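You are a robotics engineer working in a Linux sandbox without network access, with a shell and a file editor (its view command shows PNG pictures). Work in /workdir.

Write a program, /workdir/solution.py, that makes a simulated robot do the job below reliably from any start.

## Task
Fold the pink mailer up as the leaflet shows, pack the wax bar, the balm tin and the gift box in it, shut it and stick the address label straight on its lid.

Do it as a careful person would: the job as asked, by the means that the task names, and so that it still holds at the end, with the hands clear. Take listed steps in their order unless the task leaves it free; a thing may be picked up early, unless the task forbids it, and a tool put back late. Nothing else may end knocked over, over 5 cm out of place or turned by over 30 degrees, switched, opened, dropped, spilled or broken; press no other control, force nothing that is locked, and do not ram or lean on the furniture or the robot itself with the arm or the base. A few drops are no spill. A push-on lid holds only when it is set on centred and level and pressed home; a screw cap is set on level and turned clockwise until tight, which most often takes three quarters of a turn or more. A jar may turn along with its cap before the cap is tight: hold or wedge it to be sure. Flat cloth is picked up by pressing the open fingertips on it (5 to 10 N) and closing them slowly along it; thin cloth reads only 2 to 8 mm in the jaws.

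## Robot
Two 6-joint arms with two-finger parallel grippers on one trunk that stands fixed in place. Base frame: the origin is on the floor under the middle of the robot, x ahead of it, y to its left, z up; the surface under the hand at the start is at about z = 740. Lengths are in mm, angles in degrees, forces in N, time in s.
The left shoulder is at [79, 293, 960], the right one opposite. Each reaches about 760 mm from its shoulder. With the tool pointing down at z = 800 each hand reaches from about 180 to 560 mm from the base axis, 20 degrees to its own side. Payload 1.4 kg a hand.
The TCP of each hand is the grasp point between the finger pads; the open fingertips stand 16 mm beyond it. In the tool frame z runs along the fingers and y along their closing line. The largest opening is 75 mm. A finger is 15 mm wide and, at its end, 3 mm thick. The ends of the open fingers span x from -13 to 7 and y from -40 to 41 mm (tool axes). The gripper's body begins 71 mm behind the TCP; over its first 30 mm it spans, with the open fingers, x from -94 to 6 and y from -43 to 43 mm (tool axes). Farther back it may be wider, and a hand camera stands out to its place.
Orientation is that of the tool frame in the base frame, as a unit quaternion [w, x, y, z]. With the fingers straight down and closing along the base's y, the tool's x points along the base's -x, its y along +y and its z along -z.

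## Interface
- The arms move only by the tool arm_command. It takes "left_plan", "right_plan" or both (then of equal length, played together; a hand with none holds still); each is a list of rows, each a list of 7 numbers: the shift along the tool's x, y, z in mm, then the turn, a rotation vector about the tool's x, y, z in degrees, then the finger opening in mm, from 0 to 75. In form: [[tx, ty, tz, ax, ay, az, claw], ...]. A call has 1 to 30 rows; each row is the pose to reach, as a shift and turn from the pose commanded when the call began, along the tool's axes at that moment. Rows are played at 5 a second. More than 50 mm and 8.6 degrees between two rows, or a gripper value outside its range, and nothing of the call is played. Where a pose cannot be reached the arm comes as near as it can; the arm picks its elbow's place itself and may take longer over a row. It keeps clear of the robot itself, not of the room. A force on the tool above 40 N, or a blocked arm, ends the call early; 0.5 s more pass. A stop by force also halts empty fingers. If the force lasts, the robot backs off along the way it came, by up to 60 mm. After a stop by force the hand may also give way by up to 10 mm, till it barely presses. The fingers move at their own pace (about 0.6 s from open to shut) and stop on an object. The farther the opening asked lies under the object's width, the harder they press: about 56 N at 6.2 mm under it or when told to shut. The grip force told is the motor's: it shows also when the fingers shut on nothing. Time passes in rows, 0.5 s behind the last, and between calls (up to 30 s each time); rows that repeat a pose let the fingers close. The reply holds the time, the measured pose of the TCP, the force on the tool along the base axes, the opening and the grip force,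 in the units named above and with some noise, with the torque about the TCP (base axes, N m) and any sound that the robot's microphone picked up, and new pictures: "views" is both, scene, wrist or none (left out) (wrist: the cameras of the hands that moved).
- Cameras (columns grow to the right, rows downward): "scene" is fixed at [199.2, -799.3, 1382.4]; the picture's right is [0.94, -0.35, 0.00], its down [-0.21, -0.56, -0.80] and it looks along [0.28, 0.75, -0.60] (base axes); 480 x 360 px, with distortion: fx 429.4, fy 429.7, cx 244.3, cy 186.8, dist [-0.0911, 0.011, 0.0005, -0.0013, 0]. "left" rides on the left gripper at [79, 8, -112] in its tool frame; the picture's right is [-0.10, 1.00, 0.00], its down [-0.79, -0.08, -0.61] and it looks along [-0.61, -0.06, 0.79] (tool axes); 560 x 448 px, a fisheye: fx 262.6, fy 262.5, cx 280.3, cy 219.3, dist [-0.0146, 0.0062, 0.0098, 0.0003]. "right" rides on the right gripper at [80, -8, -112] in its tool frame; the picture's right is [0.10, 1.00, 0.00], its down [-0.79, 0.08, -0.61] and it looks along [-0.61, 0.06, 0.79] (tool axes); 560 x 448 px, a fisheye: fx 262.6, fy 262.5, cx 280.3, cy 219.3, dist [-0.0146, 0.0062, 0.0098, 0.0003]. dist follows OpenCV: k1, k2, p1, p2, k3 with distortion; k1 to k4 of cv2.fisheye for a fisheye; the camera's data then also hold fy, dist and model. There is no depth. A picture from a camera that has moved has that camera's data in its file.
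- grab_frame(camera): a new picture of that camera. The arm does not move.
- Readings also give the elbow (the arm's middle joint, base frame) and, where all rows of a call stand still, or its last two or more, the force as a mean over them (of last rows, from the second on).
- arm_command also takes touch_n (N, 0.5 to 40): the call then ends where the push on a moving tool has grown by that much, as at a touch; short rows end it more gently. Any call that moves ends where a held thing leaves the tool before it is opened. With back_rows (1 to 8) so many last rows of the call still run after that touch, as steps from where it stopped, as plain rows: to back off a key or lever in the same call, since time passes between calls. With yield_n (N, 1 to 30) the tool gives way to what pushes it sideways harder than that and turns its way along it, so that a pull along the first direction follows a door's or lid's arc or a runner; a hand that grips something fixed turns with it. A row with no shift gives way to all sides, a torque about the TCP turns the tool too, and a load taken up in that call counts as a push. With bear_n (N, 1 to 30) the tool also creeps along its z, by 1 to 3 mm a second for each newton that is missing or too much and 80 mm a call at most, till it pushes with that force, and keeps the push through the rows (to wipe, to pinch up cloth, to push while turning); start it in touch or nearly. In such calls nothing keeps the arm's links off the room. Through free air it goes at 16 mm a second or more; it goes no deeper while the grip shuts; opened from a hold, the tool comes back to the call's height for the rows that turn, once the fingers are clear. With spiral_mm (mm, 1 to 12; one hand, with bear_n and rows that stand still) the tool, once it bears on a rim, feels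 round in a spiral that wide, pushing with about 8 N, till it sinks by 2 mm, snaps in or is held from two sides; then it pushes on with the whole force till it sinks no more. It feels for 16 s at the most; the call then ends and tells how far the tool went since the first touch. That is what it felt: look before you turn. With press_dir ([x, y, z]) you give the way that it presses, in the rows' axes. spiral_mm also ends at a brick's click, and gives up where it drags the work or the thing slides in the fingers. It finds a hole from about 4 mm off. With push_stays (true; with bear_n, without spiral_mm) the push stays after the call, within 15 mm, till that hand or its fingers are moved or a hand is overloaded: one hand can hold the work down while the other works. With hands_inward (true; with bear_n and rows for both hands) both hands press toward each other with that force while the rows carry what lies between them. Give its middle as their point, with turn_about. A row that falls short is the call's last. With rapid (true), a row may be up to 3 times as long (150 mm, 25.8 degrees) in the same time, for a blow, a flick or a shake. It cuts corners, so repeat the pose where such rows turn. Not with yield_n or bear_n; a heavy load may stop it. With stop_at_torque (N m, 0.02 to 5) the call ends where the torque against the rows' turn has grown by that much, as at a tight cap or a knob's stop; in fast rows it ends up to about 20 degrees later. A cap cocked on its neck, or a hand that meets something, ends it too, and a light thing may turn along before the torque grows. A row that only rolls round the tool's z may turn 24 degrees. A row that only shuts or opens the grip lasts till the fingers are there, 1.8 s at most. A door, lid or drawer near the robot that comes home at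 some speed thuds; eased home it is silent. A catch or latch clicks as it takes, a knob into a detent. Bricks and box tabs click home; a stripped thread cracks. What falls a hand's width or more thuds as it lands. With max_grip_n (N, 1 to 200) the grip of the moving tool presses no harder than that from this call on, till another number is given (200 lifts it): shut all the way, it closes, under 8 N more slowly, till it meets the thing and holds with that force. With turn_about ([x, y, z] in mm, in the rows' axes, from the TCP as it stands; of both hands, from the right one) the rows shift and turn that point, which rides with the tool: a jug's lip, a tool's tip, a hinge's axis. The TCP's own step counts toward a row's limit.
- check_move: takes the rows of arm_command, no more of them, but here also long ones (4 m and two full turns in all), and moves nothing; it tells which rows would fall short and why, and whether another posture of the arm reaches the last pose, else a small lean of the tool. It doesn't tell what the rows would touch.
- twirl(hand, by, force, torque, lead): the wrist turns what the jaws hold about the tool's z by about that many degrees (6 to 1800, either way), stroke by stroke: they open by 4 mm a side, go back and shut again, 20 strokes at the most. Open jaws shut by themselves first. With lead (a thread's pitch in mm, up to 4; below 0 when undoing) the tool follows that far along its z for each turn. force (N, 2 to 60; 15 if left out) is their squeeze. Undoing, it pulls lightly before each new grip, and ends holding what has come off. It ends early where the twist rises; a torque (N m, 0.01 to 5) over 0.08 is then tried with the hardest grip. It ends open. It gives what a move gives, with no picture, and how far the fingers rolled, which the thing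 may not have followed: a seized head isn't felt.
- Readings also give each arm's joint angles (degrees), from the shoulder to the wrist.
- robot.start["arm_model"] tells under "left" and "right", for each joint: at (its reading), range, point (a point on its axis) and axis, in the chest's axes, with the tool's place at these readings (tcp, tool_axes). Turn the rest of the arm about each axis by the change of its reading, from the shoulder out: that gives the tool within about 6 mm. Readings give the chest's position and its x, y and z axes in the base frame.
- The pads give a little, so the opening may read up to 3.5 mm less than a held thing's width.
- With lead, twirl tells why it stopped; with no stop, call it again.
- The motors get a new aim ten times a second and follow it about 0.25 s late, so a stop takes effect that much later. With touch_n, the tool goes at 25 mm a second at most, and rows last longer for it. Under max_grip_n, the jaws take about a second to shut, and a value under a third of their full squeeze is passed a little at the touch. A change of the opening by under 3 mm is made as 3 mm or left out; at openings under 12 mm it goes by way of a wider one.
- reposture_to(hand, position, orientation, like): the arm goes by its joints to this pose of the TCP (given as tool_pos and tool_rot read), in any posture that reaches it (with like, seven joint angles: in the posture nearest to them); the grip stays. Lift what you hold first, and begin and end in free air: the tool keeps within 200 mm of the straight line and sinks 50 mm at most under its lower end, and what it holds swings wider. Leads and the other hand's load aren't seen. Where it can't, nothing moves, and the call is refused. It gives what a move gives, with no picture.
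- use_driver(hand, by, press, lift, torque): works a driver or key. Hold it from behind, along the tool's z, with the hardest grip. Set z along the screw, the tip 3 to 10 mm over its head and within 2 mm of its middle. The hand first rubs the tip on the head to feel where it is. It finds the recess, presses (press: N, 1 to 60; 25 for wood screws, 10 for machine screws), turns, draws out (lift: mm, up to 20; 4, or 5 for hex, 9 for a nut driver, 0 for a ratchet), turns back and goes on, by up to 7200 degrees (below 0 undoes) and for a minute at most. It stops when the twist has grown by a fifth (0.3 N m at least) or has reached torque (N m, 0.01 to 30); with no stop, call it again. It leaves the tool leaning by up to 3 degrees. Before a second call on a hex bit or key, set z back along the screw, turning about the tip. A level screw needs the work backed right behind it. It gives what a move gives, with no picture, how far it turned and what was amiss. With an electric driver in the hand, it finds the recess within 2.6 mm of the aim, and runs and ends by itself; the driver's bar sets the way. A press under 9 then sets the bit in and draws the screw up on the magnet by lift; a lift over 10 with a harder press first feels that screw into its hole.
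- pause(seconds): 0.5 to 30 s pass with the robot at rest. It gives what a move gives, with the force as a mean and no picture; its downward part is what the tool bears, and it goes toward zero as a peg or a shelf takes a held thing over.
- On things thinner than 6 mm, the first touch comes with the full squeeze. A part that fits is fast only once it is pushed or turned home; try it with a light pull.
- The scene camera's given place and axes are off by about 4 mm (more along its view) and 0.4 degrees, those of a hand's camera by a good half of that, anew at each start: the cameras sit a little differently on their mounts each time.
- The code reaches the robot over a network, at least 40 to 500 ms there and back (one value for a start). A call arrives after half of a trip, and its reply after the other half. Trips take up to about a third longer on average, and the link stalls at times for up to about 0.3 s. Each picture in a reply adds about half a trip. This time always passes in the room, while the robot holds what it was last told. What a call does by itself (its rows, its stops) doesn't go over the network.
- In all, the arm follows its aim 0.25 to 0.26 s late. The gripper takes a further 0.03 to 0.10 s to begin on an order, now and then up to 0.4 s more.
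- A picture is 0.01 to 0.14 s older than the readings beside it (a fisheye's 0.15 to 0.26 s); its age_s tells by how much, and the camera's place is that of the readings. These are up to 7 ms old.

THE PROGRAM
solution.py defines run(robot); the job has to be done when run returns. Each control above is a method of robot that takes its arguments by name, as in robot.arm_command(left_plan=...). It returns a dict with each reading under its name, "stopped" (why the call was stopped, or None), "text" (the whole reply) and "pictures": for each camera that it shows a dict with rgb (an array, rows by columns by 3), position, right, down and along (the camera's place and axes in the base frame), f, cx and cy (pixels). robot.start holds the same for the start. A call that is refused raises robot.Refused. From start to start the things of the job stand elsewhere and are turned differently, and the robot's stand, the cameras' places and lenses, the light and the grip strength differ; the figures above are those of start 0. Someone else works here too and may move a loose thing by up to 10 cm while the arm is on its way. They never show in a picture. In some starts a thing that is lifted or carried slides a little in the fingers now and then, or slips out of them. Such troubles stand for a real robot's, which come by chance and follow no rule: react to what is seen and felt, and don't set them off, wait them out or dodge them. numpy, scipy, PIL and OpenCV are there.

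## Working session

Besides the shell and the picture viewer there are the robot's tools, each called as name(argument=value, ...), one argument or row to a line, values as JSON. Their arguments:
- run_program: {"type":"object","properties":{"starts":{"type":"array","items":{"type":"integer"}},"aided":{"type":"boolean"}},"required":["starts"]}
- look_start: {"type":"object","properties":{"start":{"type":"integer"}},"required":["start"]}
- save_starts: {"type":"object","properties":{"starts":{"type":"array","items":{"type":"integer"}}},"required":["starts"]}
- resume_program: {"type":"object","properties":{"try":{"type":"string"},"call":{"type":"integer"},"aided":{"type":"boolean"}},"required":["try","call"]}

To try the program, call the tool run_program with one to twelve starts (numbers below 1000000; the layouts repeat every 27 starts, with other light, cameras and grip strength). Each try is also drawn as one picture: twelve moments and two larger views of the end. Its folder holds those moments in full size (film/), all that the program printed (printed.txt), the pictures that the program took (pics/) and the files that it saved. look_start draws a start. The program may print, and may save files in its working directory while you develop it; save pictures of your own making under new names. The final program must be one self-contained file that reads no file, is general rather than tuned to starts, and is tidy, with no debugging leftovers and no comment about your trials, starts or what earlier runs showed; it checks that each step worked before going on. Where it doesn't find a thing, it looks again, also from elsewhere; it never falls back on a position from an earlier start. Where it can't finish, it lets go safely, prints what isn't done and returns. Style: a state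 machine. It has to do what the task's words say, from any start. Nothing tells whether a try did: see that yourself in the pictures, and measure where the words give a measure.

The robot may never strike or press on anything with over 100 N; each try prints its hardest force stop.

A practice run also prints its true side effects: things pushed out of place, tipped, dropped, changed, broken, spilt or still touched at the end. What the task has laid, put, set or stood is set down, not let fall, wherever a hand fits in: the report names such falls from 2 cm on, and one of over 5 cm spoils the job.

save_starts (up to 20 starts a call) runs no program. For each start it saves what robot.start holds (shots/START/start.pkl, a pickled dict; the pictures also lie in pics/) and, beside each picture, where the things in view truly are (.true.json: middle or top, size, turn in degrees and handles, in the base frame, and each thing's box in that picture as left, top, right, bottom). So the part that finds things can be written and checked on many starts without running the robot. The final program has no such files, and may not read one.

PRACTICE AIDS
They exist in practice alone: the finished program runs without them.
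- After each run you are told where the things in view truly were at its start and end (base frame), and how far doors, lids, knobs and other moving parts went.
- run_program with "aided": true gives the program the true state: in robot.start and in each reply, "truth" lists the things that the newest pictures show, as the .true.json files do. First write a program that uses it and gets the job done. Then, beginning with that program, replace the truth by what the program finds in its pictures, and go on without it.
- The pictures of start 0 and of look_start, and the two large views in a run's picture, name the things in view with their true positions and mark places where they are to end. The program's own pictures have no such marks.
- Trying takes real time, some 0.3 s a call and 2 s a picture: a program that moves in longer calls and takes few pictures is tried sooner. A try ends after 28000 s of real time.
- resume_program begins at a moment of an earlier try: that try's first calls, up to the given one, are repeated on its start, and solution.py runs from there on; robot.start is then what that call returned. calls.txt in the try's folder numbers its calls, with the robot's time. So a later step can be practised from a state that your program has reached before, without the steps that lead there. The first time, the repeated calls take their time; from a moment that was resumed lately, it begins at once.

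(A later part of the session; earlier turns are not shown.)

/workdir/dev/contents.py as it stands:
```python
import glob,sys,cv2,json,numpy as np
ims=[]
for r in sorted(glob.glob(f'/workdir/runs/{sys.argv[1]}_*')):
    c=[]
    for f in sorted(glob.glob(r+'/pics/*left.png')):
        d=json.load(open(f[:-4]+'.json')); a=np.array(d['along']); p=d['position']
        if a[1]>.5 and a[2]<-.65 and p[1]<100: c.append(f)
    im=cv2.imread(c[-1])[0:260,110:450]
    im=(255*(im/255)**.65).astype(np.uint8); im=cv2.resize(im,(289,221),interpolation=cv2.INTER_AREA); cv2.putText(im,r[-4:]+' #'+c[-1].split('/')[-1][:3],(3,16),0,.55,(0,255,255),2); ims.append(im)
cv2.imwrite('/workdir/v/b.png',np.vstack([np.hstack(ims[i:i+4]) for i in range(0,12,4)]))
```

View /workdir/v/b.png

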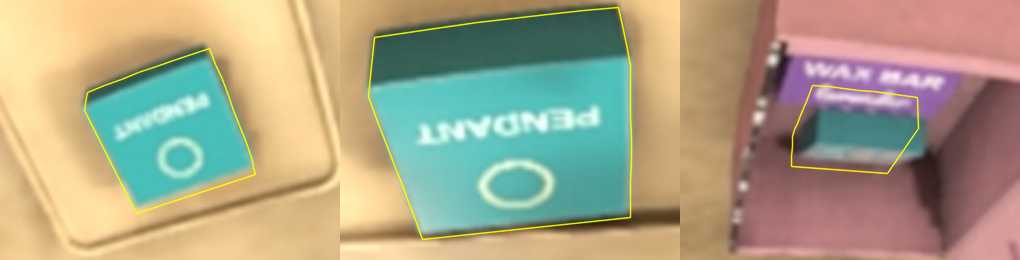

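View /workdir/v/c.png

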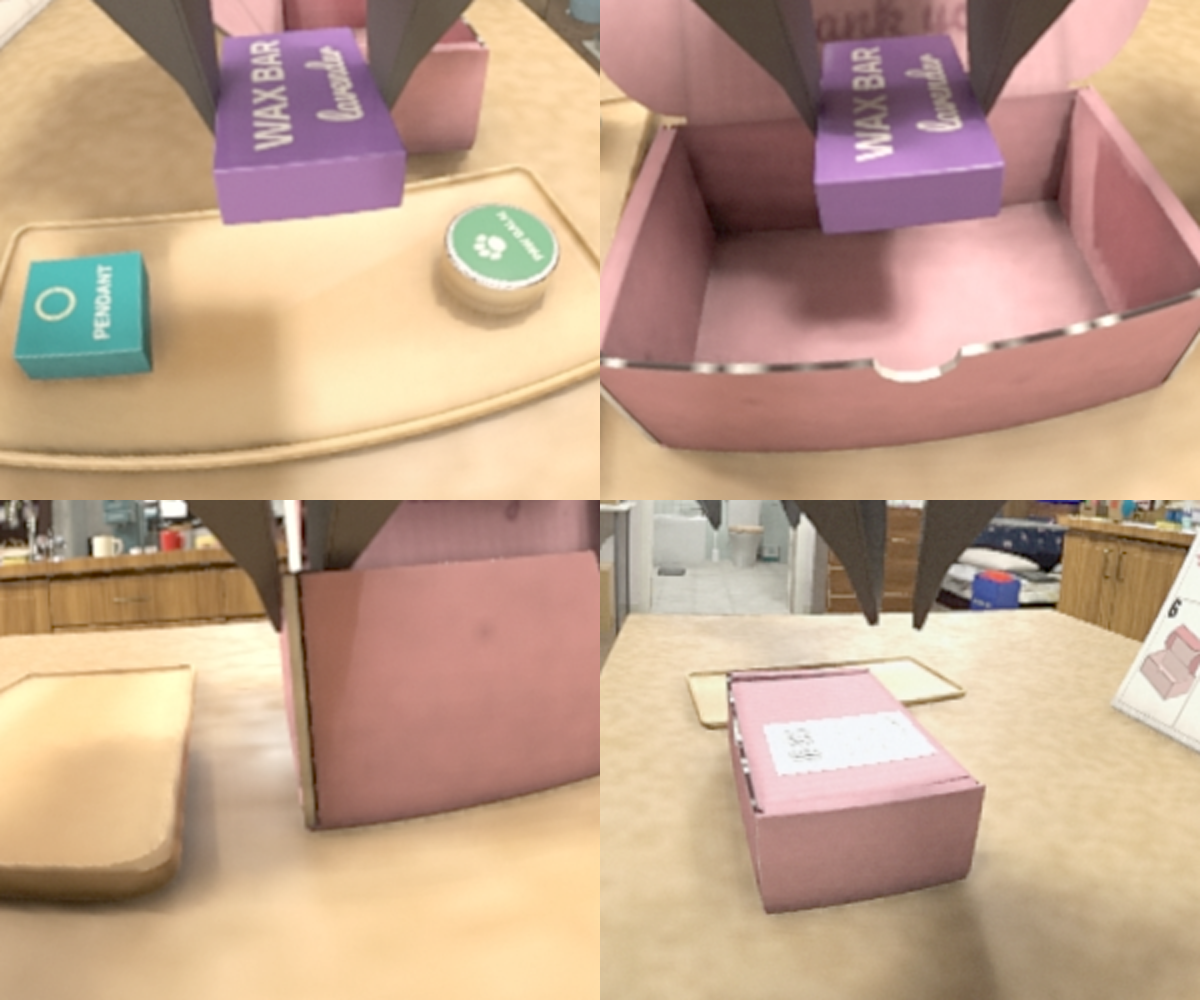

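```bash
cd /workdir && rm v/b.png; sed -i 's/a\[1\]>.5 and a\[2\]<-.65 and p\[1\]<100/a[1]<-.45 and a[2]<-.65 and p[1]<170 and p[2]<1010/' dev/contents.py && python3 dev/contents.py 165
```

```text
(no output)
```

View /workdir/v/b.png

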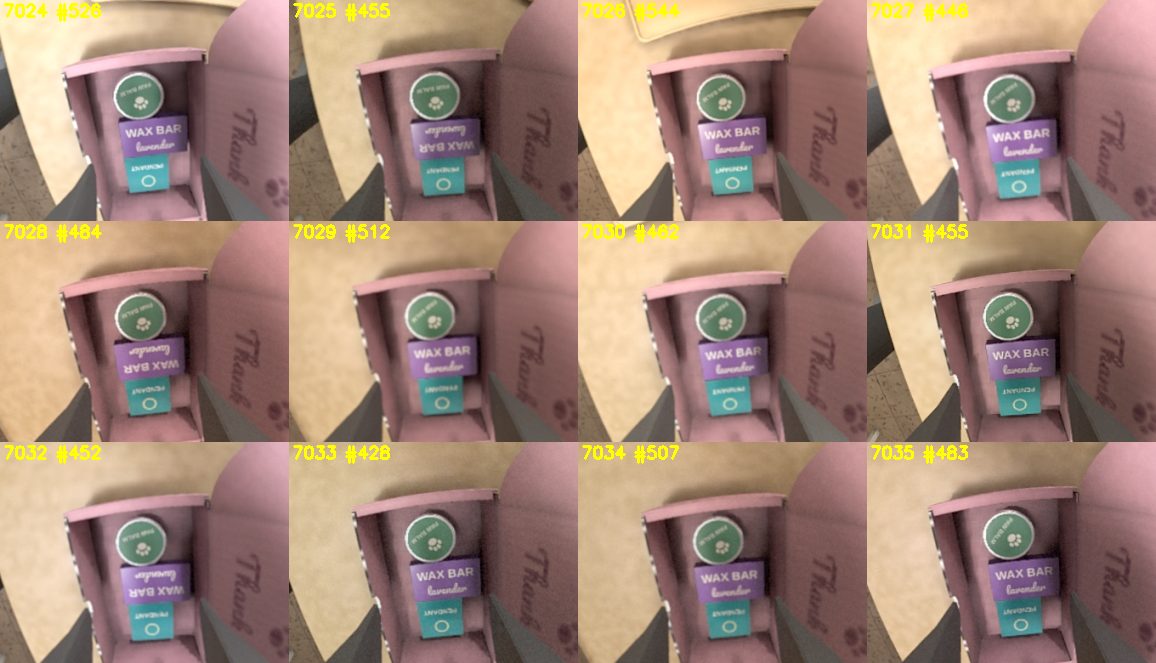

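```bash
cd /workdir && cmp solution.py runs/165_start7035/solution.py && echo "same as tested"; grep -n -i "truth\|open(\|pickle\|debug\|TODO\|trial\|earlier run\|log(\|sleep\|imwrite\|start [0-9]" solution.py; grep -n "^import\|^from\|print(" solution.py; cat runs/165_*/printed.txt | cut -c1-110 | sort | uniq -c
```

```text
same as tested
785:        self.shade = np.log(view.light + 15)
1026:        red, _, blue = np.moveaxis(np.log(view.rgb + 10), -1, 0)
7:import itertools
8:import re
9:from collections import Counter
10:from contextlib import suppress
11:from functools import partial
13:import cv2
14:import numpy as np
15:from scipy.ndimage import map_coordinates
16:from scipy.optimize import least_squares
17:from scipy.spatial import ConvexHull, cKDTree
18:from scipy.spatial.transform import Rotation
2289:                print(f"Trouble while {self.step.__name__.replace('_', ' ')}: {trouble}.")
2311:        print(f"Not done: {self.step.__name__.replace('_', ' ')}, and the steps after it.")
2671:            print(f"Not done: the label sticks {abs(offset[5]):.0f} degrees askew.")
      1 Trouble while packing: the arm was stopped: stopped in row 10 (left hand): the held thing left the tool; the c
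      1 Trouble while packing: the arm was stopped: stopped in row 7 (left hand): the held thing left the tool; the co
      1 Trouble while packing: the balm tin has been moved.
      1 Trouble while packing: the wax bar has been moved.
      1 Trouble while packing: there is no room for the left hand.
      2 Trouble while raising the front wall: the front has slipped off the finger.
```

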